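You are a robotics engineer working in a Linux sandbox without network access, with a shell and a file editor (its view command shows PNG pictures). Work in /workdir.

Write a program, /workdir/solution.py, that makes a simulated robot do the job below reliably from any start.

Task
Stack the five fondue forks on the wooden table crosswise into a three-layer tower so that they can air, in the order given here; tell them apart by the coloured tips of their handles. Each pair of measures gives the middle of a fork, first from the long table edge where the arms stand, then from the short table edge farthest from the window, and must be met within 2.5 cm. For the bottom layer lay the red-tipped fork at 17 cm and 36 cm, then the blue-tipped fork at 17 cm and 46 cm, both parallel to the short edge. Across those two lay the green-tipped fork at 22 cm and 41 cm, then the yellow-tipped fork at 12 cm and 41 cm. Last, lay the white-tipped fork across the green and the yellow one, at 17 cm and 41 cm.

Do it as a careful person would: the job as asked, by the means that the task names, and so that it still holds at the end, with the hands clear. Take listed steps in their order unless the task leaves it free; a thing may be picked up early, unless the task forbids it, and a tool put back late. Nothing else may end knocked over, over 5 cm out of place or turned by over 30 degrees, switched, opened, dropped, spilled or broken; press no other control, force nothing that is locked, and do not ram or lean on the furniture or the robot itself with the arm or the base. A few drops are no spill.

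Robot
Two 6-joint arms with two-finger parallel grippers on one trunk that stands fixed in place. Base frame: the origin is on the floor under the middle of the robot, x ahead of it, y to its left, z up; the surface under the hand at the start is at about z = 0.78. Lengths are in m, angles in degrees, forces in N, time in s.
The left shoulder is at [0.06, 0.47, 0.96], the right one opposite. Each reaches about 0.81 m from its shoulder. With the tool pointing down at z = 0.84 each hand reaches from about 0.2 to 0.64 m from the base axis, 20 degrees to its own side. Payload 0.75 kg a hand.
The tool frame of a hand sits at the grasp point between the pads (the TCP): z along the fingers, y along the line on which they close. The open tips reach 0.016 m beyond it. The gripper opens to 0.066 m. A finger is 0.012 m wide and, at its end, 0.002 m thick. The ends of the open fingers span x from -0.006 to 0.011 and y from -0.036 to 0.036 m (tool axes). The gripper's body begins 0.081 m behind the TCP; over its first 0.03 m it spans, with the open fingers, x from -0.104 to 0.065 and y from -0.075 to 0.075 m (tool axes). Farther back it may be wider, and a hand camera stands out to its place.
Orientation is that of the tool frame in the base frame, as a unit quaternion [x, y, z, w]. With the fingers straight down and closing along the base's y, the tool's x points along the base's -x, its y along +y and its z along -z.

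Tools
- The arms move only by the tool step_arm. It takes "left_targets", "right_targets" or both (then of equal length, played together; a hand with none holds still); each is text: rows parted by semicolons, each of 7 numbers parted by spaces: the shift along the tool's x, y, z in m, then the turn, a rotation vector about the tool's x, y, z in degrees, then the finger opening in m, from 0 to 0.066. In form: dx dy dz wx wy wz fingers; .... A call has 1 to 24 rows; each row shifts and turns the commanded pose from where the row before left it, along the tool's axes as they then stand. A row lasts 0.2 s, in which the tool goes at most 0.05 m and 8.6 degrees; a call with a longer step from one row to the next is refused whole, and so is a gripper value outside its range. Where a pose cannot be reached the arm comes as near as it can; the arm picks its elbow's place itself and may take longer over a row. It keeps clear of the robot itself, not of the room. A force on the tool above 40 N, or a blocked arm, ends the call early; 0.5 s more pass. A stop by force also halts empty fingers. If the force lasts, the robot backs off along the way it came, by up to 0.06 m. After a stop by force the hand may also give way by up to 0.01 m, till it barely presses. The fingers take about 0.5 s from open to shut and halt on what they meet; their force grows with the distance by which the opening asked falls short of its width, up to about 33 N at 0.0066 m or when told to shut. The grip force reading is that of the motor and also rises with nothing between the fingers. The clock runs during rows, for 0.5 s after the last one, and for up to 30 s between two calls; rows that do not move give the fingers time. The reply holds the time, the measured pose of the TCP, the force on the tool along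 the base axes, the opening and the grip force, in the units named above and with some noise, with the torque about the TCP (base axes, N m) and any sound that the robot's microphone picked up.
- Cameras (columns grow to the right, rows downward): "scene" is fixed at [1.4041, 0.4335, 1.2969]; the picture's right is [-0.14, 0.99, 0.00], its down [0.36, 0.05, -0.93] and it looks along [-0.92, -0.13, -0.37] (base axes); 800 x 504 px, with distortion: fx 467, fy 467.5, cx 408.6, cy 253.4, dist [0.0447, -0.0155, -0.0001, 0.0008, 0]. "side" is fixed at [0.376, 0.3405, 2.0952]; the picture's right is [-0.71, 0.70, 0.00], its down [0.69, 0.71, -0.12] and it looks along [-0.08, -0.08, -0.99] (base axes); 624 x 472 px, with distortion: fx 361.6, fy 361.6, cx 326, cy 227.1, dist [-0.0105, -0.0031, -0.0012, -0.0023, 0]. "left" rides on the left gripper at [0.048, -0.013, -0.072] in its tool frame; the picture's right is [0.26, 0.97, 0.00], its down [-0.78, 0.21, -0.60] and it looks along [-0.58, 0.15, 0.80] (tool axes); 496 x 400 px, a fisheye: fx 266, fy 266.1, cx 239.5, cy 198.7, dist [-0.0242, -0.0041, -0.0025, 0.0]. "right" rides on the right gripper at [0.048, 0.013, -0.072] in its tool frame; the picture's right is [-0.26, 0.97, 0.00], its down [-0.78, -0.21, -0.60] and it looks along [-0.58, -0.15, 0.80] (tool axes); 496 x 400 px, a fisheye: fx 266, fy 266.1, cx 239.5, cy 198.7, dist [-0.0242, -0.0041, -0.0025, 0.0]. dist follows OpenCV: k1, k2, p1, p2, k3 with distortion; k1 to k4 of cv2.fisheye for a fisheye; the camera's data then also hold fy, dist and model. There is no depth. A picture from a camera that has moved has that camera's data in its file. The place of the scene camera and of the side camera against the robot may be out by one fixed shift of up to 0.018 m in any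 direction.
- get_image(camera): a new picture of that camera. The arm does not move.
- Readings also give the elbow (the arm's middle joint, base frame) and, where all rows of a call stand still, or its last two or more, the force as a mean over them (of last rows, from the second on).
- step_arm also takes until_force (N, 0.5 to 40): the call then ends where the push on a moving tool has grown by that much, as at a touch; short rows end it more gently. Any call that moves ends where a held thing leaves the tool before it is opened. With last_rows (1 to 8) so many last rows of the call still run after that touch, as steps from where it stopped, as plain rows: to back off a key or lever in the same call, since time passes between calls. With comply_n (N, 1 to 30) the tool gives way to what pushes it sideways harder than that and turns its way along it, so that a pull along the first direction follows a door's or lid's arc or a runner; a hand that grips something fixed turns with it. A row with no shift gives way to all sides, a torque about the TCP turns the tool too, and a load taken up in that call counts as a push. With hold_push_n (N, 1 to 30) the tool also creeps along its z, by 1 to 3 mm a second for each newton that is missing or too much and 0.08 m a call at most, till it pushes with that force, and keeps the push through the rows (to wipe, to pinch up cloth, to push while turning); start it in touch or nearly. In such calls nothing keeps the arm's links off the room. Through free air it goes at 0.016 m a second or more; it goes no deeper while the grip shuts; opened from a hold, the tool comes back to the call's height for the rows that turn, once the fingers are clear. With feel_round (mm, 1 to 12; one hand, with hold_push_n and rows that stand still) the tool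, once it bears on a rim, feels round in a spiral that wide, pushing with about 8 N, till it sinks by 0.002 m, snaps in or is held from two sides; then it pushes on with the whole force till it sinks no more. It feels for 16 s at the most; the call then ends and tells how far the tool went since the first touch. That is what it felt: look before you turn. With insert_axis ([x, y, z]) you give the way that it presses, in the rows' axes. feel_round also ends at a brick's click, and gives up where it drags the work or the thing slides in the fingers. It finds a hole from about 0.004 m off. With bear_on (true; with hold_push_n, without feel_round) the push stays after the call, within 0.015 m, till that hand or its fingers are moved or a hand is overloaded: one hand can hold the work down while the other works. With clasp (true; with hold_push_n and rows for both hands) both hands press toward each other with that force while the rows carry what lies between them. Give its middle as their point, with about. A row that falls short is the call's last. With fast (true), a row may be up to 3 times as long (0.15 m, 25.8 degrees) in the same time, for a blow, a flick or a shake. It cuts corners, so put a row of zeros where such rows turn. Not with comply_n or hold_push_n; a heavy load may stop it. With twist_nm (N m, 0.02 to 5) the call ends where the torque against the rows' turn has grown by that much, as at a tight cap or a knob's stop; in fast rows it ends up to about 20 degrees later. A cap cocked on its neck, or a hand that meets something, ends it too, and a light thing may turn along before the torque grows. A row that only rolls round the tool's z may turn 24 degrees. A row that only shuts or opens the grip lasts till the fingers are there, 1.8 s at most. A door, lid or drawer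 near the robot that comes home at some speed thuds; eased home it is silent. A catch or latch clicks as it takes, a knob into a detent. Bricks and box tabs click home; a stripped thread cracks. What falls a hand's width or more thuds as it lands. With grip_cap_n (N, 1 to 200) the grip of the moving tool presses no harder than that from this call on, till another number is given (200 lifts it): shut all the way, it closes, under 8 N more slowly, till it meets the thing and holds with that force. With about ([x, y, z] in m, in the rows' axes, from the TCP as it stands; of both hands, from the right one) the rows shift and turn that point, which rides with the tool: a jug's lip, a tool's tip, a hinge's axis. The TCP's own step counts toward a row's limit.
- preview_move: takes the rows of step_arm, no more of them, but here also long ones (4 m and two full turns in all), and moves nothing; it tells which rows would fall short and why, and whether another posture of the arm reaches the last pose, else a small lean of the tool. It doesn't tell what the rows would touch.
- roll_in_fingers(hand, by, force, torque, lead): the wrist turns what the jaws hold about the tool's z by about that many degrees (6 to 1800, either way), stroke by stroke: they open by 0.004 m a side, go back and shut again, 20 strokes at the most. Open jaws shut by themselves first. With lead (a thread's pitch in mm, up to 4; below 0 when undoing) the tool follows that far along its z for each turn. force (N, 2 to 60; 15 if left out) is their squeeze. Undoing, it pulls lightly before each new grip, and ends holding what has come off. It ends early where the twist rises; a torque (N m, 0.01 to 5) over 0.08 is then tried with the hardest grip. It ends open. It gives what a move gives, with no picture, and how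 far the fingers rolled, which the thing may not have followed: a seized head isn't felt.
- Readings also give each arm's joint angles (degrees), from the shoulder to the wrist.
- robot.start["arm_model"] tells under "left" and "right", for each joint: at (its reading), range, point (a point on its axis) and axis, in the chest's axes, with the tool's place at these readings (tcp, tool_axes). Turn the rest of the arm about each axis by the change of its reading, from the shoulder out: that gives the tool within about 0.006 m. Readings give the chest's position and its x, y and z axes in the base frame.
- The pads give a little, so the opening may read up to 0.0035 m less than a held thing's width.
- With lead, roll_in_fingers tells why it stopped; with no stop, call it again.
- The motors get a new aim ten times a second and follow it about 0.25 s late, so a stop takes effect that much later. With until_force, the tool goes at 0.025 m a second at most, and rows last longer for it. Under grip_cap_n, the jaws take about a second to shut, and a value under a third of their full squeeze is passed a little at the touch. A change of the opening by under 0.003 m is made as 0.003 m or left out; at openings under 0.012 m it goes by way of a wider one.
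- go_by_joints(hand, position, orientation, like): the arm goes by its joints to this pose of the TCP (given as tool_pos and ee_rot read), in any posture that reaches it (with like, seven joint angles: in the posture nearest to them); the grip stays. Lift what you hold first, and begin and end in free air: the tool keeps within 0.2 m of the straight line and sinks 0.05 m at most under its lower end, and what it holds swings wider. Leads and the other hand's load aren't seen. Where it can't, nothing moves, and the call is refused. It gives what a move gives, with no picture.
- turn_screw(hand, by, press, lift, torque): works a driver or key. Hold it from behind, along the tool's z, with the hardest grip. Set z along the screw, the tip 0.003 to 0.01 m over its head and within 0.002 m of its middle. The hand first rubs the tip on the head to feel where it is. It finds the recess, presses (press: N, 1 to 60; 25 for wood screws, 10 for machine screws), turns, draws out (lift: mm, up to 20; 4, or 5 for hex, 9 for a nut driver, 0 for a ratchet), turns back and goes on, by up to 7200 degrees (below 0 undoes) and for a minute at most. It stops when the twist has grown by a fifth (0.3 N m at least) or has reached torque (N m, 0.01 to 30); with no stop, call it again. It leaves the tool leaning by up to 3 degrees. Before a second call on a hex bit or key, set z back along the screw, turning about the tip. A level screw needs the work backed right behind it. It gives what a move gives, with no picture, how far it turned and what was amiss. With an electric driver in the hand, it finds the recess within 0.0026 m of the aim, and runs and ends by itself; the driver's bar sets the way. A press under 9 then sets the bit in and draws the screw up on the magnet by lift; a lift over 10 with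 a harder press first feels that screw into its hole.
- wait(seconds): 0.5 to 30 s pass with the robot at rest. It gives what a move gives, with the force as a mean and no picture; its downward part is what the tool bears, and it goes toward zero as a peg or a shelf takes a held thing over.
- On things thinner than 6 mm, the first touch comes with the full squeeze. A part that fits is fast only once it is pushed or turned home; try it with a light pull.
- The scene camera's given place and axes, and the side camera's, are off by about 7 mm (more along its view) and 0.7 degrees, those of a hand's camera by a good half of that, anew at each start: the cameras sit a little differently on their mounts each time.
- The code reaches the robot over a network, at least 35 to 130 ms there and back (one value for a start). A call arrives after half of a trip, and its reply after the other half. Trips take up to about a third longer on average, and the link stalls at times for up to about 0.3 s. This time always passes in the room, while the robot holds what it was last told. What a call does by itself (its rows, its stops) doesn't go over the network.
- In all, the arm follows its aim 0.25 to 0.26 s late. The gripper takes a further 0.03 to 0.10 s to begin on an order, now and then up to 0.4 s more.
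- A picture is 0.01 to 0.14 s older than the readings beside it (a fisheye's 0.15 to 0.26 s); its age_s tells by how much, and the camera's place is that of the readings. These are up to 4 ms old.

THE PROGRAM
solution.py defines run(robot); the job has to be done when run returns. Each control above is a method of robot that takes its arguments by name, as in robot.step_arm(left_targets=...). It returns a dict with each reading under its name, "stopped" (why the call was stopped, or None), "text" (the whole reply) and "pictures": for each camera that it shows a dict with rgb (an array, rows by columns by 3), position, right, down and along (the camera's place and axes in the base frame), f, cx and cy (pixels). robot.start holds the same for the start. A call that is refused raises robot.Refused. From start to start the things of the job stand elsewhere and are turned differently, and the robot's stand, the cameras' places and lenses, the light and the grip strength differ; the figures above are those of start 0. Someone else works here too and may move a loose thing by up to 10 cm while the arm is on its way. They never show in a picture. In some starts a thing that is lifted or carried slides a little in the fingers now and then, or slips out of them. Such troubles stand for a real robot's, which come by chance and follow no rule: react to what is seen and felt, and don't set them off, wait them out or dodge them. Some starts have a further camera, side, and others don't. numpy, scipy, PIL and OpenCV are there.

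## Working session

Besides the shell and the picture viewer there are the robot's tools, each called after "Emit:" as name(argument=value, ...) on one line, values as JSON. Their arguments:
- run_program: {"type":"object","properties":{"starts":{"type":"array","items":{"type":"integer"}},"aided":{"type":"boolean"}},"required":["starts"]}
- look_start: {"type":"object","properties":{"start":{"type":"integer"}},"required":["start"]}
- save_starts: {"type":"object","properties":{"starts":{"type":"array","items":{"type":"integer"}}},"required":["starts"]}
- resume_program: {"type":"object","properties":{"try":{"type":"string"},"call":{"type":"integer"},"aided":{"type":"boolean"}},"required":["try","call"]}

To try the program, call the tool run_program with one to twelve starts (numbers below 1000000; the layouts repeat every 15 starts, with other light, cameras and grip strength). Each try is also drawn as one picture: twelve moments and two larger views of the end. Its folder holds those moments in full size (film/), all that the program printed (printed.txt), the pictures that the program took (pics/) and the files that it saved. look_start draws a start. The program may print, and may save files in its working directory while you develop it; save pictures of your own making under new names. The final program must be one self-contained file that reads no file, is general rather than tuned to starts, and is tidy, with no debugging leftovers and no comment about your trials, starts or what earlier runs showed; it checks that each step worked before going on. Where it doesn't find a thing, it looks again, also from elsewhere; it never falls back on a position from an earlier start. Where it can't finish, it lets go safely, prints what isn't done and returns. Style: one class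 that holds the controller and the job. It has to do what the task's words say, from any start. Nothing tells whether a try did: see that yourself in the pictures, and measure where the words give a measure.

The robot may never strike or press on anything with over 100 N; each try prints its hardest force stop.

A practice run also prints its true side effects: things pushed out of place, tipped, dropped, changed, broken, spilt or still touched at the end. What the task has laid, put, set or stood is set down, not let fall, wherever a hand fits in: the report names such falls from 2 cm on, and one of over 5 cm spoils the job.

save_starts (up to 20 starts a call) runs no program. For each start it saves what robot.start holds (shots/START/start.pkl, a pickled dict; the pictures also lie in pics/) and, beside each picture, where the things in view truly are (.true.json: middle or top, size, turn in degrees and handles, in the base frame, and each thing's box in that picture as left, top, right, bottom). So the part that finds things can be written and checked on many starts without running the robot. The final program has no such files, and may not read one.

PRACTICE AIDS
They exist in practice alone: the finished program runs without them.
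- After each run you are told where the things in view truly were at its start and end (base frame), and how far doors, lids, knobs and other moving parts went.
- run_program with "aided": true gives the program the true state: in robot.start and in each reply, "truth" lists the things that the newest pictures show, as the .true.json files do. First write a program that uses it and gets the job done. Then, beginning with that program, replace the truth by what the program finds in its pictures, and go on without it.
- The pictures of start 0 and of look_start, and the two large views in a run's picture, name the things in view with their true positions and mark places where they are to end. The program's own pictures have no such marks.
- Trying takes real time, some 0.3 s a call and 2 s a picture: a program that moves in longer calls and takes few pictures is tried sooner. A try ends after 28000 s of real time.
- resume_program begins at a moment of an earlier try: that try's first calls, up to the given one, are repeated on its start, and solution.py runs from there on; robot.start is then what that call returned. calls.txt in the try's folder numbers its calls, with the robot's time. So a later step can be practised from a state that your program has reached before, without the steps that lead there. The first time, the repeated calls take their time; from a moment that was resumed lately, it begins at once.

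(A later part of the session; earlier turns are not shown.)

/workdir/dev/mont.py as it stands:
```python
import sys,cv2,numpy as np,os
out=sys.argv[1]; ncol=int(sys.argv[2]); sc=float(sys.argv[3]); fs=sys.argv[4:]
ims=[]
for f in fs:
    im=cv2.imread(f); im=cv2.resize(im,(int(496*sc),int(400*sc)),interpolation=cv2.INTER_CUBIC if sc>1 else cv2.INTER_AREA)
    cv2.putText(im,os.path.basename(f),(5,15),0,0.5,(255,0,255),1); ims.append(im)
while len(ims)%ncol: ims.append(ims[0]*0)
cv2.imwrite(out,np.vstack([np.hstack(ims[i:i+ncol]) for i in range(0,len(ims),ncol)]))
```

View /workdir/v/o.png

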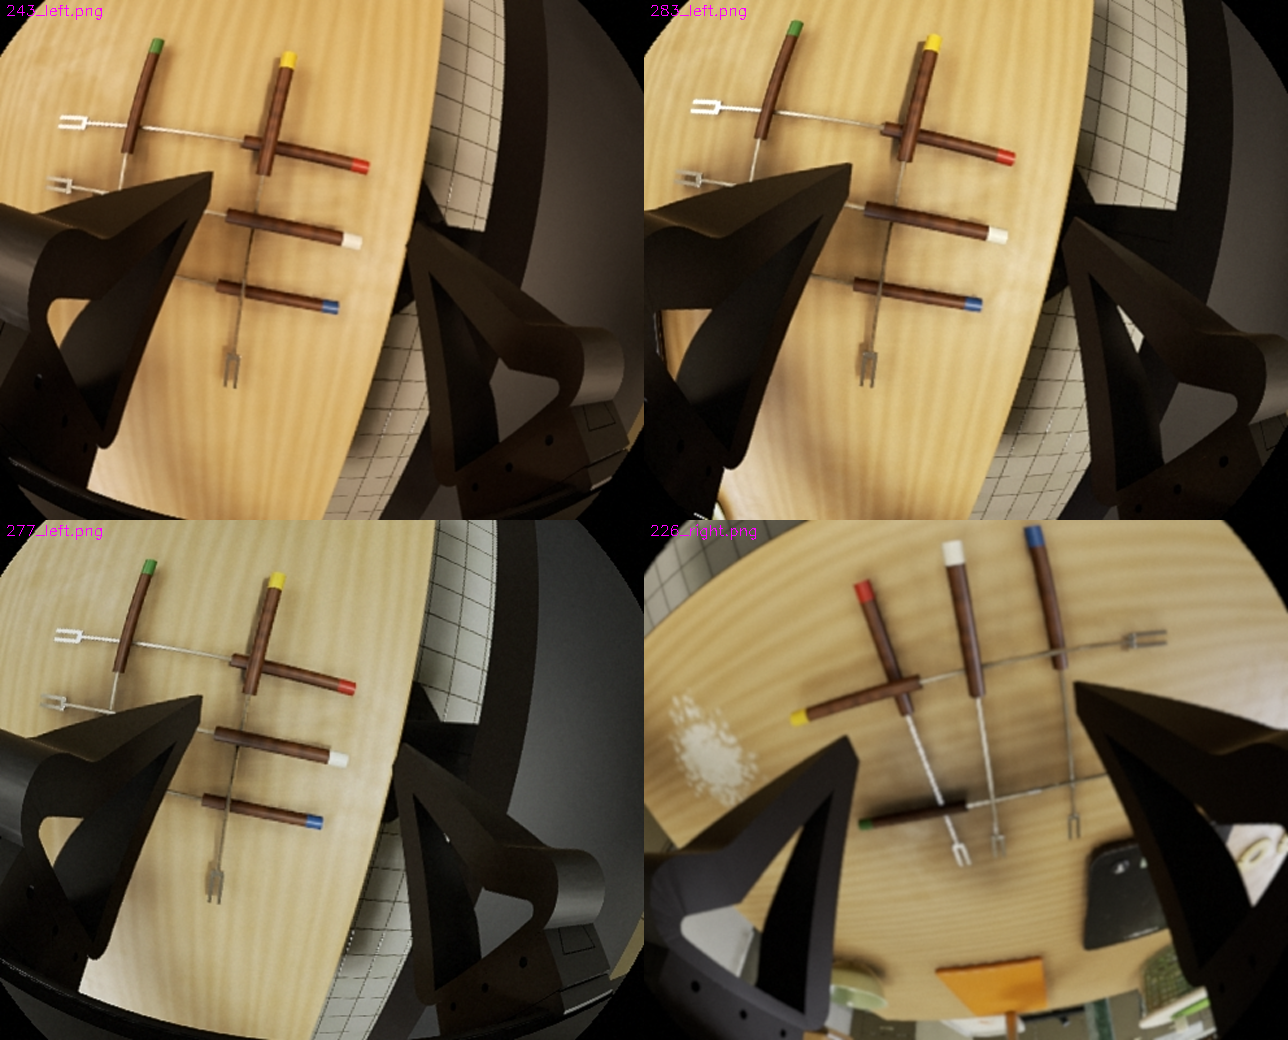

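Emit:
run_program(starts=[2012,2013,2014,31415,31416,31417,31418,31419,31420,31421,31422,31423])

```text
start 2012: the program ran to its end; ended at 283 s after 187 calls; force stops 0; side effects: none; picture: runs/017_start2012/film.png
truly, at the start (base frame, m): fondue fork middle [0.349, 0.18, 0.785], turned 0.0 degrees; table edge top [0.39, 0.4, 0.78], turned 0.0 degrees; fondue fork middle [0.409, 0.211, 0.785], turned 0.0 degrees; fondue fork middle [0.434, -0.346, 0.785], turned 90.0 degrees; fondue fork middle [0.514, -0.356, 0.785], turned 90.0 degrees; fondue fork middle [0.387, 0.321, 0.785], turned 0.0 degrees; kitchen scale tare button middle [0.574, 0.045, 0.799], slid to -0.0 (shut 0.0, open 0.002); chicory leaf middle [0.546, 0.316, 0.785], turned -89.0 degrees; kitchen scale middle [0.66, 0.1, 0.789], turned -90.0 degrees; chicory leaf middle [0.6, 0.318, 0.785], turned -91.0 degrees; flake roller crank middle [0.684, -0.39, 0.882], turned to -0.0 degrees (shut 0.0, open 360.0); apple ring middle [0.672, 0.276, 0.784], turned -97.0 degrees; chicory leaf middle [0.541, 0.443, 0.785], turned -90.0 degrees
truly, at the end (base frame, m): fondue fork middle [0.423, -0.094, 0.785], turned 0.0 degrees; table edge top [0.39, 0.4, 0.78], turned 0.0 degrees; fondue fork middle [0.422, 0.009, 0.785], turned 0.0 degrees; fondue fork middle [0.472, -0.038, 0.789], turned 90.0 degrees; fondue fork middle [0.371, -0.038, 0.795], turned 90.0 degrees; fondue fork middle [0.424, -0.042, 0.796], turned 0.0 degrees; chicory leaf middle [0.546, 0.316, 0.785], turned -89.0 degrees; chicory leaf middle [0.541, 0.443, 0.785], turned -90.0 degrees; chicory leaf middle [0.6, 0.318, 0.785], turned -91.0 degrees; chicory leaf middle [0.602, 0.442, 0.785],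 turned -91.0 degrees; flake roller crank middle [0.684, -0.39, 0.882], turned to -0.0 degrees (shut 0.0, open 360.0); apple ring middle [0.672, 0.365, 0.784], turned -96.0 degrees; apple ring middle [0.672, 0.276, 0.784], turned -97.0 degrees; apple ring middle [0.673, 0.454, 0.784], turned -114.0 degrees
truly, parts that move: kitchen scale tare button slides from 0 (shut) to 2 (open) mm: -0 at the start, -0 to -0 on the way, -0 at the end; flake roller crank turns from 0 (shut) to 360 (open) degrees: -0 at the start, -0 to -0 on the way, -0 at the end
The tower stands.

start 2013: the program ran to its end; ended at 334 s after 219 calls; force stops 0; side effects: none; picture: runs/017_start2013/film.png
truly, at the start (base frame, m): fondue fork middle [0.381, 0.12, 0.785], turned 0.0 degrees; table edge top [0.39, 0.35, 0.78], turned 0.0 degrees; fondue fork middle [0.389, 0.207, 0.785], turned 0.0 degrees; fondue fork middle [0.475, -0.334, 0.785], turned 90.0 degrees; fondue fork middle [0.531, -0.353, 0.785], turned 90.0 degrees; fondue fork middle [0.354, 0.257, 0.785], turned 0.0 degrees; kitchen scale tare button middle [0.574, -0.005, 0.799], slid to -0.0 (shut 0.0, open 0.002); chicory leaf middle [0.546, 0.266, 0.785], turned -89.0 degrees
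truly, at the end (base frame, m): fondue fork middle [0.421, -0.145, 0.785], turned -1.0 degrees; table edge top [0.39, 0.35, 0.78], turned 0.0 degrees; fondue fork middle [0.422, -0.043, 0.785], turned 0.0 degrees; fondue fork middle [0.467, -0.091, 0.789], turned 89.0 degrees; fondue fork middle [0.368, -0.092, 0.795], turned 89.0 degrees; fondue fork middle [0.423, -0.094, 0.796], turned -1.0 degrees; chicory leaf middle [0.541, 0.393, 0.785], turned -90.0 degrees; chicory leaf middle [0.546, 0.266, 0.785], turned -89.0 degrees; chicory leaf middle [0.602, 0.392, 0.785], turned -91.0 degrees; chicory leaf middle [0.6, 0.268, 0.785], turned -91.0 degrees; flake roller crank middle [0.684, -0.44, 0.882], turned to -0.0 degrees (shut 0.0, open 360.0); apple ring middle [0.672, 0.315, 0.784], turned -96.0 degrees; apple ring middle [0.673, 0.404, 0.784], turned -114.0 degrees; apple ring middle [0.672, 0.226, 0.784], turned -97.0 degrees; small baking sheet middle [0.64, 0.58, 0.789], turned 90.0 degrees
truly, parts that move: kitchen scale tare button slides from 0 (shut) to 2 (open) mm: -0 at the start, -0 to -0 on the way, -0 at the end; flake roller crank turns from 0 (shut) to 360 (open) degrees: -0 at the start, -0 to -0 on the way, -0 at the end
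The tower stands.

start 2014: the program ran to its end; ended at 286 s after 192 calls; force stops 0; side effects: none; picture: runs/017_start2014/film.png
truly, at the start (base frame, m): fondue fork middle [0.345, 0.095, 0.785], turned 0.0 degrees; table edge top [0.39, 0.4, 0.78], turned 0.0 degrees; fondue fork middle [0.352, 0.224, 0.785], turned 0.0 degrees; fondue fork middle [0.378, -0.261, 0.785], turned 90.0 degrees; fondue fork middle [0.457, -0.288, 0.785], turned 90.0 degrees; fondue fork middle [0.378, 0.261, 0.785], turned 0.0 degrees; kitchen scale tare button middle [0.574, 0.045, 0.799], slid to -0.0 (shut 0.0, open 0.002); flake roller crank middle [0.684, -0.39, 0.882], turned to -0.0 degrees (shut 0.0, open 360.0); chicory leaf middle [0.546, 0.316, 0.785], turned -89.0 degrees; kitchen scale middle [0.66, 0.1, 0.789], turned -90.0 degrees; chicory leaf middle [0.6, 0.318, 0.785], turned -91.0 degrees
truly, at the end (base frame, m): fondue fork middle [0.424, -0.096, 0.785], turned 0.0 degrees; table edge top [0.39, 0.4, 0.78], turned 0.0 degrees; fondue fork middle [0.425, 0.011, 0.785], turned 0.0 degrees; fondue fork middle [0.471, -0.043, 0.789], turned 90.0 degrees; fondue fork middle [0.37, -0.044, 0.795], turned 90.0 degrees; fondue fork middle [0.423, -0.041, 0.796], turned 0.0 degrees; chicory leaf middle [0.546, 0.316, 0.785], turned -89.0 degrees; chicory leaf middle [0.541, 0.443, 0.785], turned -90.0 degrees; chicory leaf middle [0.6, 0.318, 0.785], turned -91.0 degrees; chicory leaf middle [0.602, 0.442, 0.785], turned -91.0 degrees; flake roller crank middle [0.684, -0.39, 0.882], turned to -0.0 degrees (shut 0.0, open 360.0); apple ring middle [0.672, 0.365, 0.784], turned -96.0 degrees; apple ring middle [0.672, 0.276,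 0.784], turned -97.0 degrees; apple ring middle [0.673, 0.454, 0.784], turned -114.0 degrees
truly, parts that move: kitchen scale tare button slides from 0 (shut) to 2 (open) mm: -0 at the start, -0 to -0 on the way, -0 at the end; flake roller crank turns from 0 (shut) to 360 (open) degrees: -0 at the start, -0 to -0 on the way, -0 at the end
The tower stands.

start 31415: the program ran to its end; ended at 271 s after 178 calls; force stops 0; side effects: none; picture: runs/017_start31415/film.png
truly, at the start (base frame, m): fondue fork middle [0.354, 0.26, 0.785], turned 0.0 degrees; table edge top [0.39, 0.45, 0.78], turned 0.0 degrees; fondue fork middle [0.359, 0.297, 0.785], turned 0.0 degrees; fondue fork middle [0.376, -0.314, 0.785], turned 90.0 degrees; fondue fork middle [0.422, -0.279, 0.785], turned 90.0 degrees; fondue fork middle [0.387, 0.434, 0.785], turned 0.0 degrees; chicory leaf middle [0.546, 0.366, 0.785], turned -89.0 degrees; kitchen scale tare button middle [0.574, 0.095, 0.799], slid to -0.0 (shut 0.0, open 0.002); chicory leaf middle [0.6, 0.368, 0.785], turned -91.0 degrees; kitchen scale middle [0.66, 0.15, 0.789], turned -90.0 degrees; chicory leaf middle [0.541, 0.493, 0.785], turned -90.0 degrees; apple ring middle [0.672, 0.326, 0.784], turned -97.0 degrees; flake roller crank middle [0.684, -0.34, 0.882], turned to -0.0 degrees (shut 0.0, open 360.0); chicory leaf middle [0.602, 0.492, 0.785], turned -91.0 degrees
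truly, at the end (base frame, m): fondue fork middle [0.421, -0.043, 0.785], turned 0.0 degrees; table edge top [0.39, 0.45, 0.78], turned 0.0 degrees; fondue fork middle [0.421, 0.058, 0.785], turned -1.0 degrees; fondue fork middle [0.468, 0.01, 0.789], turned 90.0 degrees; fondue fork middle [0.368, 0.011, 0.795], turned 90.0 degrees; fondue fork middle [0.42, 0.007, 0.796], turned -1.0 degrees; chicory leaf middle [0.546, 0.366, 0.785], turned -89.0 degrees; chicory leaf middle [0.541, 0.493, 0.785], turned -90.0 degrees; chicory leaf middle [0.6, 0.368, 0.785], turned -91.0 degrees; chicory leaf middle [0.602, 0.492, 0.785], turned -91.0 degrees; flake roller crank middle [0.684, -0.34, 0.882], turned to -0.0 degrees (shut 0.0, open 360.0); apple ring middle [0.672, 0.326, 0.784], turned -97.0 degrees; apple ring middle [0.672, 0.415, 0.784], turned -96.0 degrees; kitchen scale tare button middle [0.574, 0.095, 0.799], slid to -0.0 (shut 0.0, open 0.002); apple ring middle [0.673, 0.504, 0.784], turned -114.0 degrees
truly, parts that move: kitchen scale tare button slides from 0 (shut) to 2 (open) mm: -0 at the start, -0 to -0 on the way, -0 at the end; flake roller crank turns from 0 (shut) to 360 (open) degrees: -0 at the start, -0 to -0 on the way, -0 at the end
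The tower stands.

start 31416: the program ran to its end; ended at 279 s after 187 calls; force stops 0; side effects: none; picture: runs/017_start31416/film.png
truly, at the start (base frame, m): fondue fork middle [0.339, 0.194, 0.785], turned 0.0 degrees; table edge top [0.34, 0.4, 0.78], turned 0.0 degrees; fondue fork middle [0.326, 0.221, 0.785], turned 0.0 degrees; fondue fork middle [0.373, -0.263, 0.785], turned 90.0 degrees; fondue fork middle [0.498, -0.267, 0.785], turned 90.0 degrees; fondue fork middle [0.315, 0.36, 0.785], turned 0.0 degrees; kitchen scale tare button middle [0.524, 0.045, 0.799], slid to -0.0 (shut 0.0, open 0.002); flake roller crank middle [0.634, -0.39, 0.882], turned to -0.0 degrees (shut 0.0, open 360.0); kitchen scale middle [0.61, 0.1, 0.789], turned -90.0 degrees; chicory leaf middle [0.496, 0.316, 0.785], turned -89.0 degrees; muesli bowl middle [0.73, -0.338, 0.808], turned 180.0 degrees
truly, at the end (base frame, m): fondue fork middle [0.373, -0.094, 0.785], turned 0.0 degrees; table edge top [0.34, 0.4, 0.78], turned 0.0 degrees; fondue fork middle [0.373, 0.01, 0.785], turned -1.0 degrees; fondue fork middle [0.417, -0.04, 0.789], turned 90.0 degrees; fondue fork middle [0.317, -0.044, 0.795], turned 90.0 degrees; fondue fork middle [0.372, -0.044, 0.796], turned 0.0 degrees; chicory leaf middle [0.496, 0.316, 0.785], turned -89.0 degrees; chicory leaf middle [0.491, 0.443, 0.785], turned -90.0 degrees; chicory leaf middle [0.55, 0.318, 0.785], turned -91.0 degrees; chicory leaf middle [0.552, 0.442, 0.785], turned -91.0 degrees; flake roller crank middle [0.634, -0.39, 0.882], turned to -0.0 degrees (shut 0.0, open 360.0); apple ring middle [0.622, 0.365, 0.784], turned -96.0 degrees; apple ring middle [0.622, 0.276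, 0.784], turned -97.0 degrees; apple ring middle [0.623, 0.454, 0.784], turned -114.0 degrees; kitchen scale tare button middle [0.524, 0.045, 0.799], slid to -0.0 (shut 0.0, open 0.002); kitchen scale middle [0.61, 0.1, 0.789], turned -90.0 degrees
truly, parts that move: kitchen scale tare button slides from 0 (shut) to 2 (open) mm: -0 at the start, -0 to -0 on the way, -0 at the end; flake roller crank turns from 0 (shut) to 360 (open) degrees: -0 at the start, -0 to -0 on the way, -0 at the end
The tower stands.

start 31417: the program ran to its end; ended at 280 s after 188 calls; force stops 0; side effects: none; picture: runs/017_start31417/film.png
truly, at the start (base frame, m): fondue fork middle [0.364, 0.176, 0.785], turned 0.0 degrees; table edge top [0.39, 0.4, 0.78], turned 0.0 degrees; fondue fork middle [0.386, 0.268, 0.785], turned 0.0 degrees; fondue fork middle [0.411, -0.361, 0.785], turned 90.0 degrees; fondue fork middle [0.469, -0.349, 0.785], turned 90.0 degrees; fondue fork middle [0.345, 0.318, 0.785], turned 0.0 degrees; kitchen scale tare button middle [0.574, 0.045, 0.799], slid to -0.0 (shut 0.0, open 0.002); flake roller crank middle [0.684, -0.39, 0.882], turned to -0.0 degrees (shut 0.0, open 360.0); chicory leaf middle [0.546, 0.316, 0.785], turned -89.0 degrees
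truly, at the end (base frame, m): fondue fork middle [0.421, -0.093, 0.785], turned -2.0 degrees; table edge top [0.39, 0.4, 0.78], turned 0.0 degrees; fondue fork middle [0.423, 0.011, 0.785], turned -2.0 degrees; fondue fork middle [0.468, -0.039, 0.789], turned 90.0 degrees; fondue fork middle [0.366, -0.037, 0.795], turned 90.0 degrees; fondue fork middle [0.422, -0.043, 0.796], turned -2.0 degrees; chicory leaf middle [0.546, 0.316, 0.785], turned -89.0 degrees; chicory leaf middle [0.541, 0.443, 0.785], turned -90.0 degrees; chicory leaf middle [0.6, 0.318, 0.785], turned -91.0 degrees; chicory leaf middle [0.602, 0.442, 0.785], turned -91.0 degrees; flake roller crank middle [0.684, -0.39, 0.882], turned to -0.0 degrees (shut 0.0, open 360.0); apple ring middle [0.672, 0.365, 0.784], turned -96.0 degrees; apple ring middle [0.672, 0.276, 0.784], turned -97.0 degrees; apple ring middle [0.673, 0.454, 0.784], turned -114.0 degrees
truly, parts that move: kitchen scale tare button slides from 0 (shut) to 2 (open) mm: -0 at the start, -0 to -0 on the way, -0 at the end; flake roller crank turns from 0 (shut) to 360 (open) degrees: -0 at the start, -0 to -0 on the way, -0 at the end
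The tower stands.

start 31418: the program ran to its end; ended at 294 s after 197 calls; force stops 0; side effects: none; picture: runs/017_start31418/film.png
truly, at the start (base frame, m): fondue fork middle [0.334, 0.108, 0.785], turned 0.0 degrees; table edge top [0.39, 0.4, 0.78], turned 0.0 degrees; fondue fork middle [0.351, 0.223, 0.785], turned 0.0 degrees; fondue fork middle [0.536, -0.317, 0.785], turned 90.0 degrees; fondue fork middle [0.562, -0.35, 0.785], turned 90.0 degrees; fondue fork middle [0.339, 0.311, 0.785], turned 0.0 degrees; kitchen scale tare button middle [0.574, 0.045, 0.799], slid to -0.0 (shut 0.0, open 0.002); chicory leaf middle [0.546, 0.316, 0.785], turned -89.0 degrees; kitchen scale middle [0.66, 0.1, 0.789], turned -90.0 degrees; chicory leaf middle [0.6, 0.318, 0.785], turned -91.0 degrees; flake roller crank middle [0.684, -0.39, 0.882], turned to -0.0 degrees (shut 0.0, open 360.0); apple ring middle [0.672, 0.276, 0.784], turned -97.0 degrees
truly, at the end (base frame, m): fondue fork middle [0.423, -0.095, 0.785], turned 0.0 degrees; table edge top [0.39, 0.4, 0.78], turned 0.0 degrees; fondue fork middle [0.421, 0.008, 0.785], turned -1.0 degrees; fondue fork middle [0.47, -0.039, 0.789], turned 89.0 degrees; fondue fork middle [0.372, -0.039, 0.795], turned 89.0 degrees; fondue fork middle [0.422, -0.044, 0.796], turned -1.0 degrees; chicory leaf middle [0.546, 0.316, 0.785], turned -89.0 degrees; chicory leaf middle [0.541, 0.443, 0.785], turned -90.0 degrees; chicory leaf middle [0.6, 0.318, 0.785], turned -91.0 degrees; chicory leaf middle [0.602, 0.442, 0.785], turned -91.0 degrees; flake roller crank middle [0.684, -0.39, 0.882], turned to -0.0 degrees (shut 0.0, open 360.0); apple ring middle [0.672, 0.365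, 0.784], turned -96.0 degrees; apple ring middle [0.672, 0.276, 0.784], turned -97.0 degrees; apple ring middle [0.673, 0.454, 0.784], turned -114.0 degrees
truly, parts that move: kitchen scale tare button slides from 0 (shut) to 2 (open) mm: -0 at the start, -0 to -0 on the way, -0 at the end; flake roller crank turns from 0 (shut) to 360 (open) degrees: -0 at the start, -0 to -0 on the way, -0 at the end
The tower stands.

start 31419: the program ran to its end; ended at 348 s after 228 calls; force stops 0; side effects: none; picture: runs/017_start31419/film.png
truly, at the start (base frame, m): fondue fork middle [0.405, 0.191, 0.785], turned 0.0 degrees; table edge top [0.44, 0.45, 0.78], turned 0.0 degrees; fondue fork middle [0.433, 0.262, 0.785], turned 0.0 degrees; fondue fork middle [0.495, -0.27, 0.785], turned 90.0 degrees; fondue fork middle [0.55, -0.216, 0.785], turned 90.0 degrees; fondue fork middle [0.438, 0.308, 0.785], turned 0.0 degrees; kitchen scale tare button middle [0.624, 0.095, 0.799], slid to -0.0 (shut 0.0, open 0.002); chicory leaf middle [0.596, 0.366, 0.785], turned -89.0 degrees; flake roller crank middle [0.734, -0.34, 0.882], turned to -0.0 degrees (shut 0.0, open 360.0); kitchen scale middle [0.71, 0.15, 0.789], turned -90.0 degrees; chicory leaf middle [0.65, 0.368, 0.785], turned -91.0 degrees
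truly, at the end (base frame, m): fondue fork middle [0.474, -0.041, 0.785], turned 0.0 degrees; table edge top [0.44, 0.45, 0.78], turned 0.0 degrees; fondue fork middle [0.475, 0.06, 0.785], turned 0.0 degrees; fondue fork middle [0.521, 0.012, 0.789], turned 90.0 degrees; fondue fork middle [0.42, 0.01, 0.795], turned 90.0 degrees; fondue fork middle [0.474, 0.009, 0.796], turned 0.0 degrees; chicory leaf middle [0.596, 0.366, 0.785], turned -89.0 degrees; chicory leaf middle [0.591, 0.493, 0.785], turned -90.0 degrees; chicory leaf middle [0.65, 0.368, 0.785], turned -91.0 degrees; chicory leaf middle [0.652, 0.492, 0.785], turned -91.0 degrees; flake roller crank middle [0.734, -0.34, 0.882], turned to -0.0 degrees (shut 0.0, open 360.0)
truly, parts that move: kitchen scale tare button slides from 0 (shut) to 2 (open) mm: -0 at the start, -0 to -0 on the way, -0 at the end; flake roller crank turns from 0 (shut) to 360 (open) degrees: -0 at the start, -0 to -0 on the way, -0 at the end
Stopped with the red-tipped fork: stopped in row 8 (left hand): the held thing left the tool; the commanded pose is now the measured one
The tower stands.

start 31420: the program ran to its end; ended at 306 s after 198 calls; force stops 0; side effects: none; picture: runs/017_start31420/film.png
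truly, at the start (base frame, m): fondue fork middle [0.391, 0.218, 0.785], turned 0.0 degrees; table edge top [0.39, 0.45, 0.78], turned 0.0 degrees; fondue fork middle [0.417, 0.242, 0.785], turned 0.0 degrees; fondue fork middle [0.459, -0.286, 0.785], turned 90.0 degrees; fondue fork middle [0.549, -0.287, 0.785], turned 90.0 degrees; fondue fork middle [0.424, 0.275, 0.785], turned 0.0 degrees; kitchen scale tare button middle [0.574, 0.095, 0.799], slid to -0.0 (shut 0.0, open 0.002); chicory leaf middle [0.546, 0.366, 0.785], turned -89.0 degrees; kitchen scale middle [0.66, 0.15, 0.789], turned -90.0 degrees; chicory leaf middle [0.6, 0.368, 0.785], turned -91.0 degrees; apple ring middle [0.672, 0.326, 0.784], turned -97.0 degrees; chicory leaf middle [0.541, 0.493, 0.785], turned -90.0 degrees; apple ring middle [0.672, 0.415, 0.784], turned -96.0 degrees; chicory leaf middle [0.602, 0.492, 0.785], turned -91.0 degrees; flake roller crank middle [0.684, -0.34, 0.882], turned to -0.0 degrees (shut 0.0, open 360.0)
truly, at the end (base frame, m): fondue fork middle [0.423, -0.043, 0.785], turned 0.0 degrees; table edge top [0.39, 0.45, 0.78], turned 0.0 degrees; fondue fork middle [0.422, 0.059, 0.785], turned 1.0 degrees; fondue fork middle [0.472, 0.012, 0.789], turned 90.0 degrees; fondue fork middle [0.37, 0.011, 0.795], turned 90.0 degrees; fondue fork middle [0.422, 0.01, 0.796], turned 1.0 degrees; chicory leaf middle [0.546, 0.366, 0.785], turned -89.0 degrees; chicory leaf middle [0.541, 0.493, 0.785], turned -90.0 degrees; chicory leaf middle [0.6, 0.368, 0.785], turned -91.0 degrees; chicory leaf middle [0.602, 0.492, 0.785], turned -91.0 degrees; flake roller crank middle [0.684, -0.34, 0.882], turned to -0.0 degrees (shut 0.0, open 360.0); apple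 ring middle [0.672, 0.326, 0.784], turned -97.0 degrees; kitchen scale tare button middle [0.574, 0.095, 0.799], slid to -0.0 (shut 0.0, open 0.002); apple ring middle [0.672, 0.415, 0.784], turned -96.0 degrees; apple ring middle [0.673, 0.504, 0.784], turned -114.0 degrees
truly, parts that move: kitchen scale tare button slides from 0 (shut) to 2 (open) mm: -0 at the start, -0 to -0 on the way, -0 at the end; flake roller crank turns from 0 (shut) to 360 (open) degrees: -0 at the start, -0 to -0 on the way, -0 at the end
The tower stands.

start 31421: the program ran to its end; ended at 295 s after 200 calls; force stops 0; side effects: none; picture: runs/017_start31421/film.png
truly, at the start (base frame, m): fondue fork middle [0.387, 0.12, 0.785], turned 0.0 degrees; table edge top [0.44, 0.4, 0.78], turned 0.0 degrees; fondue fork middle [0.437, 0.253, 0.785], turned 0.0 degrees; fondue fork middle [0.471, -0.311, 0.785], turned 90.0 degrees; fondue fork middle [0.623, -0.264, 0.785], turned 90.0 degrees; fondue fork middle [0.411, 0.318, 0.785], turned 0.0 degrees; kitchen scale tare button middle [0.624, 0.045, 0.799], slid to -0.0 (shut 0.0, open 0.002); chicory leaf middle [0.596, 0.316, 0.785], turned -89.0 degrees; kitchen scale middle [0.71, 0.1, 0.789], turned -90.0 degrees
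truly, at the end (base frame, m): fondue fork middle [0.479, -0.088, 0.785], turned 0.0 degrees; table edge top [0.44, 0.4, 0.78], turned 0.0 degrees; fondue fork middle [0.477, 0.016, 0.785], turned 1.0 degrees; fondue fork middle [0.519, -0.039, 0.789], turned 90.0 degrees; fondue fork middle [0.417, -0.039, 0.795], turned 90.0 degrees; fondue fork middle [0.477, -0.038, 0.796], turned 1.0 degrees; chicory leaf middle [0.596, 0.316, 0.785], turned -89.0 degrees; chicory leaf middle [0.591, 0.443, 0.785], turned -90.0 degrees; chicory leaf middle [0.65, 0.318, 0.785], turned -91.0 degrees; chicory leaf middle [0.652, 0.442, 0.785], turned -91.0 degrees; flake roller crank middle [0.734, -0.39, 0.882], turned to -0.0 degrees (shut 0.0, open 360.0)
truly, parts that move: kitchen scale tare button slides from 0 (shut) to 2 (open) mm: -0 at the start, -0 to -0 on the way, -0 at the end; flake roller crank turns from 0 (shut) to 360 (open) degrees: -0 at the start, -0 to -0 on the way, -0 at the end
The tower stands.

start 31422: the program ran to its end; ended at 367 s after 243 calls; force stops 0; side effects: none; picture: runs/017_start31422/film.png
truly, at the start (base frame, m): fondue fork middle [0.405, 0.181, 0.785], turned 0.0 degrees; table edge top [0.39, 0.45, 0.78], turned 0.0 degrees; fondue fork middle [0.347, 0.266, 0.785], turned 0.0 degrees; fondue fork middle [0.508, -0.266, 0.785], turned 90.0 degrees; fondue fork middle [0.555, -0.301, 0.785], turned 90.0 degrees; fondue fork middle [0.345, 0.351, 0.785], turned 0.0 degrees; kitchen scale tare button middle [0.574, 0.095, 0.799], slid to -0.0 (shut 0.0, open 0.002); chicory leaf middle [0.546, 0.366, 0.785], turned -89.0 degrees; chicory leaf middle [0.6, 0.368, 0.785], turned -91.0 degrees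; kitchen scale middle [0.66, 0.15, 0.789], turned -90.0 degrees; apple ring middle [0.672, 0.326, 0.784], turned -97.0 degrees; chicory leaf middle [0.541, 0.493, 0.785], turned -90.0 degrees; apple ring middle [0.672, 0.415, 0.784], turned -96.0 degrees; chicory leaf middle [0.602, 0.492, 0.785], turned -91.0 degrees; flake roller crank middle [0.684, -0.34, 0.882], turned to -0.0 degrees (shut 0.0, open 360.0)
truly, at the end (base frame, m): fondue fork middle [0.424, -0.044, 0.785], turned 0.0 degrees; table edge top [0.39, 0.45, 0.78], turned 0.0 degrees; fondue fork middle [0.423, 0.057, 0.785], turned 0.0 degrees; fondue fork middle [0.472, 0.01, 0.789], turned 90.0 degrees; fondue fork middle [0.37, 0.01, 0.795], turned 90.0 degrees; fondue fork middle [0.423, 0.007, 0.796], turned 0.0 degrees; chicory leaf middle [0.546, 0.366, 0.785], turned -89.0 degrees; chicory leaf middle [0.541, 0.493, 0.785], turned -90.0 degrees; chicory leaf middle [0.6, 0.368, 0.785], turned -91.0 degrees; chicory leaf middle [0.602, 0.492, 0.785], turned -91.0 degrees; flake roller crank middle [0.684, -0.34, 0.882], turned to -0.0 degrees (shut 0.0, open 360.0); apple ring middle [0.672, 0.326, 0.784], turned -97.0 degrees; kitchen scale tare button middle [0.574, 0.095, 0.799], slid to -0.0 (shut 0.0, open 0.002); apple ring middle [0.672, 0.415, 0.784], turned -96.0 degrees; apple ring middle [0.673, 0.504, 0.784], turned -114.0 degrees; kitchen scale middle [0.66, 0.15, 0.789], turned -90.0 degrees
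truly, parts that move: kitchen scale tare button slides from 0 (shut) to 2 (open) mm: -0 at the start, -0 to -0 on the way, -0 at the end; flake roller crank turns from 0 (shut) to 360 (open) degrees: -0 at the start, -0 to -0 on the way, -0 at the end
Stopped with the yellow-tipped fork: stopped in row 7 (right hand): the held thing left the tool; the commanded pose is now the measured one
The tower stands.

start 31423: the program ran to its end; ended at 323 s after 220 calls; force stops 0; side effects: none; picture: runs/017_start31423/film.png
truly, at the start (base frame, m): fondue fork middle [0.351, 0.153, 0.785], turned 0.0 degrees; table edge top [0.39, 0.45, 0.78], turned 0.0 degrees; fondue fork middle [0.413, 0.181, 0.785], turned 0.0 degrees; fondue fork middle [0.394, -0.193, 0.785], turned 90.0 degrees; fondue fork middle [0.585, -0.25, 0.785], turned 90.0 degrees; fondue fork middle [0.346, 0.318, 0.785], turned 0.0 degrees; kitchen scale tare button middle [0.574, 0.095, 0.799], slid to -0.0 (shut 0.0, open 0.002); chicory leaf middle [0.546, 0.366, 0.785], turned -89.0 degrees; chicory leaf middle [0.6, 0.368, 0.785], turned -91.0 degrees; kitchen scale middle [0.66, 0.15, 0.789], turned -90.0 degrees; apple ring middle [0.672, 0.326, 0.784], turned -97.0 degrees; chicory leaf middle [0.541, 0.493, 0.785], turned -90.0 degrees; flake roller crank middle [0.684, -0.34, 0.882], turned to -0.0 degrees (shut 0.0, open 360.0); apple ring middle [0.672, 0.415, 0.784], turned -96.0 degrees; chicory leaf middle [0.602, 0.492, 0.785], turned -91.0 degrees
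truly, at the end (base frame, m): fondue fork middle [0.419, -0.044, 0.785], turned -1.0 degrees; table edge top [0.39, 0.45, 0.78], turned 0.0 degrees; fondue fork middle [0.421, 0.056, 0.785], turned -1.0 degrees; fondue fork middle [0.466, 0.01, 0.789], turned 90.0 degrees; fondue fork middle [0.364, 0.01, 0.795], turned 90.0 degrees; fondue fork middle [0.42, 0.007, 0.796], turned -1.0 degrees; chicory leaf middle [0.546, 0.366, 0.785], turned -89.0 degrees; chicory leaf middle [0.541, 0.493, 0.785], turned -90.0 degrees; chicory leaf middle [0.6, 0.368, 0.785], turned -91.0 degrees; chicory leaf middle [0.602, 0.492, 0.785], turned -91.0 degrees; flake roller crank middle [0.684, -0.34, 0.882], turned to -0.0 degrees (shut 0.0, open 360.0); apple ring middle [0.672, 0.326, 0.784], turned -97.0 degrees; apple ring middle [0.672, 0.415, 0.784], turned -96.0 degrees; kitchen scale tare button middle [0.574, 0.095, 0.799], slid to -0.0 (shut 0.0, open 0.002); apple ring middle [0.673, 0.504, 0.784], turned -114.0 degrees
truly, parts that move: kitchen scale tare button slides from 0 (shut) to 2 (open) mm: -0 at the start, -0 to -0 on the way, -0 at the end; flake roller crank turns from 0 (shut) to 360 (open) degrees: -0 at the start, -0 to -0 on the way, -0 at the end
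The tower stands.
```

```bash
cd /workdir/dev; export OMP_NUM_THREADS=1
python3 - <<'E'
import numpy as np
# table edge marker (x,y) and final middles of red, blue, green, yellow, white, copied from the two reports (mm)
R={2000:(390,450,422,-45,420,59,468,13,369,14,420,6),2001:(340,400,373,-93,372,8,418,-39,319,-40,372,-44),
2002:(390,400,421,-92,421,8,466,-36,366,-35,420,-42),2003:(390,400,423,-97,421,6,471,-39,371,-41,421,-46),
2004:(440,450,475,-44,475,60,522,11,421,12,475,9),2005:(390,450,423,-41,421,59,470,11,369,11,421,8),
2006:(440,400,481,-88,479,16,521,-39,421,-39,479,-36),2007:(390,450,422,-41,420,60,471,11,370,11,422,9),
2008:(390,450,421,-47,423,53,467,11,368,12,420,5),2009:(390,400,420,-92,418,6,468,-39,368,-39,417,-45),
2010:(390,400,420,-96,421,7,473,-41,373,-41,420,-45),2011:(390,350,427,-145,420,-46,471,-90,370,-93,420,-102),
2012:(390,400,423,-94,422,9,472,-38,371,-38,424,-42),2013:(390,350,421,-145,422,-43,467,-91,368,-92,423,-94),
2014:(390,400,424,-96,425,11,471,-43,370,-44,423,-41),31415:(390,450,421,-43,421,58,468,10,368,11,420,7),
31416:(340,400,373,-94,373,10,417,-40,317,-44,372,-44),31417:(390,400,421,-93,423,11,468,-39,366,-37,422,-43),
31418:(390,400,423,-95,421,8,470,-39,372,-39,422,-44),31419:(440,450,474,-41,475,60,521,12,420,10,474,9),
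31420:(390,450,423,-43,422,59,472,12,370,11,422,10),31421:(440,400,479,-88,477,16,519,-39,417,-39,477,-38),
31422:(390,450,424,-44,423,57,472,10,370,10,423,7),31423:(390,450,419,-44,421,56,466,10,364,10,420,7)}
G=np.array([[170,360],[170,460],[220,410],[120,410],[170,410]])
print({s:round(float(np.linalg.norm(np.reshape(v[2:],(5,2))-(np.array(v[:2])-[140,850])-G,axis=1).max()),1) for s,v in R.items()})
E
f=""; for d in ../runs/017_start*; do f="$f $(ls $d/pics/*.png | tail -1)"; done; python3 mont.py /workdir/v/o.png 4 0.75 $f
cmp ../solution.py main.py && cmp ../solution.py ../runs/017_start31423/solution.py && cmp ../solution.py ../runs/016_start2000/solution.py && echo same; grep -nE "open\(|truth|pickle|imwrite|sleep" ../solution.py; cat ../runs/01[67]_*/printed.txt | sort | uniq -c
```

```text
{2000: 5.4, 2001: 4.5, 2002: 6.4, 2003: 7.6, 2004: 6.4, 2005: 3.2, 2006: 11.2, 2007: 2.2, 2008: 7.6, 2009: 5.8, 2010: 6.0, 2011: 12.0, 2012: 5.0, 2013: 5.1, 2014: 7.2, 31415: 3.2, 31416: 5.0, 31417: 5.0, 31418: 5.8, 31419: 5.0, 31420: 4.2, 31421: 9.2, 31422: 5.7, 31423: 6.0}
same
      1 Stopped with the green-tipped fork: stopped in row 7 (right hand): the held thing left the tool; the commanded pose is now the measured one
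      2 Stopped with the red-tipped fork: stopped in row 8 (left hand): the held thing left the tool; the commanded pose is now the measured one
      1 Stopped with the yellow-tipped fork: stopped in row 7 (right hand): the held thing left the tool; the commanded pose is now the measured one
      1 Stopped with the yellow-tipped fork: stopped in row 9 (right hand): the held thing left the tool; the commanded pose is now the measured one
     24 The tower stands.
```

View /workdir/v/o.png

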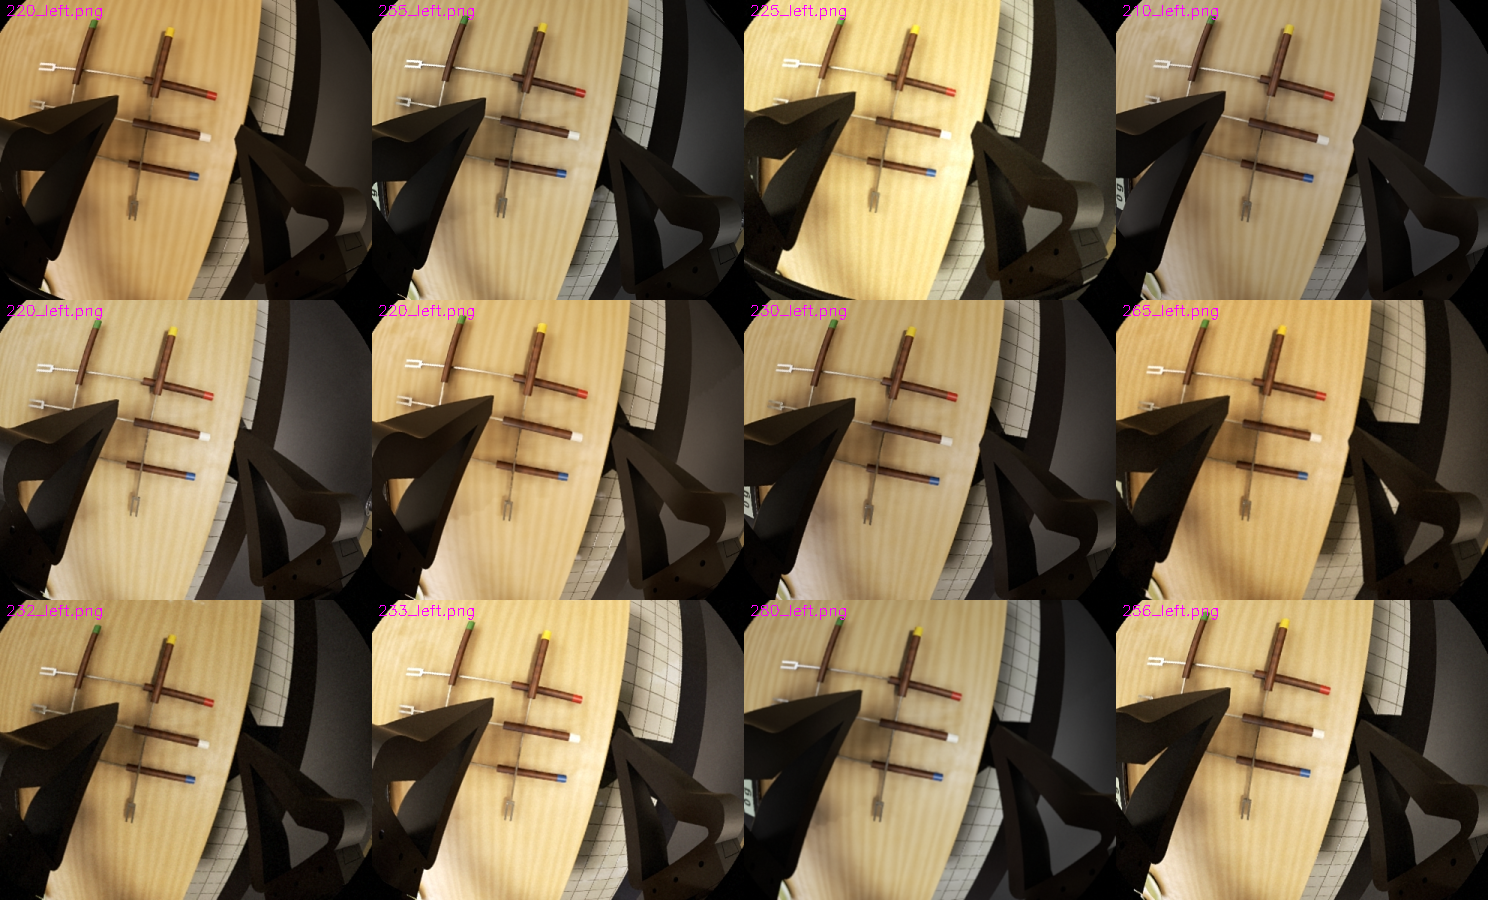

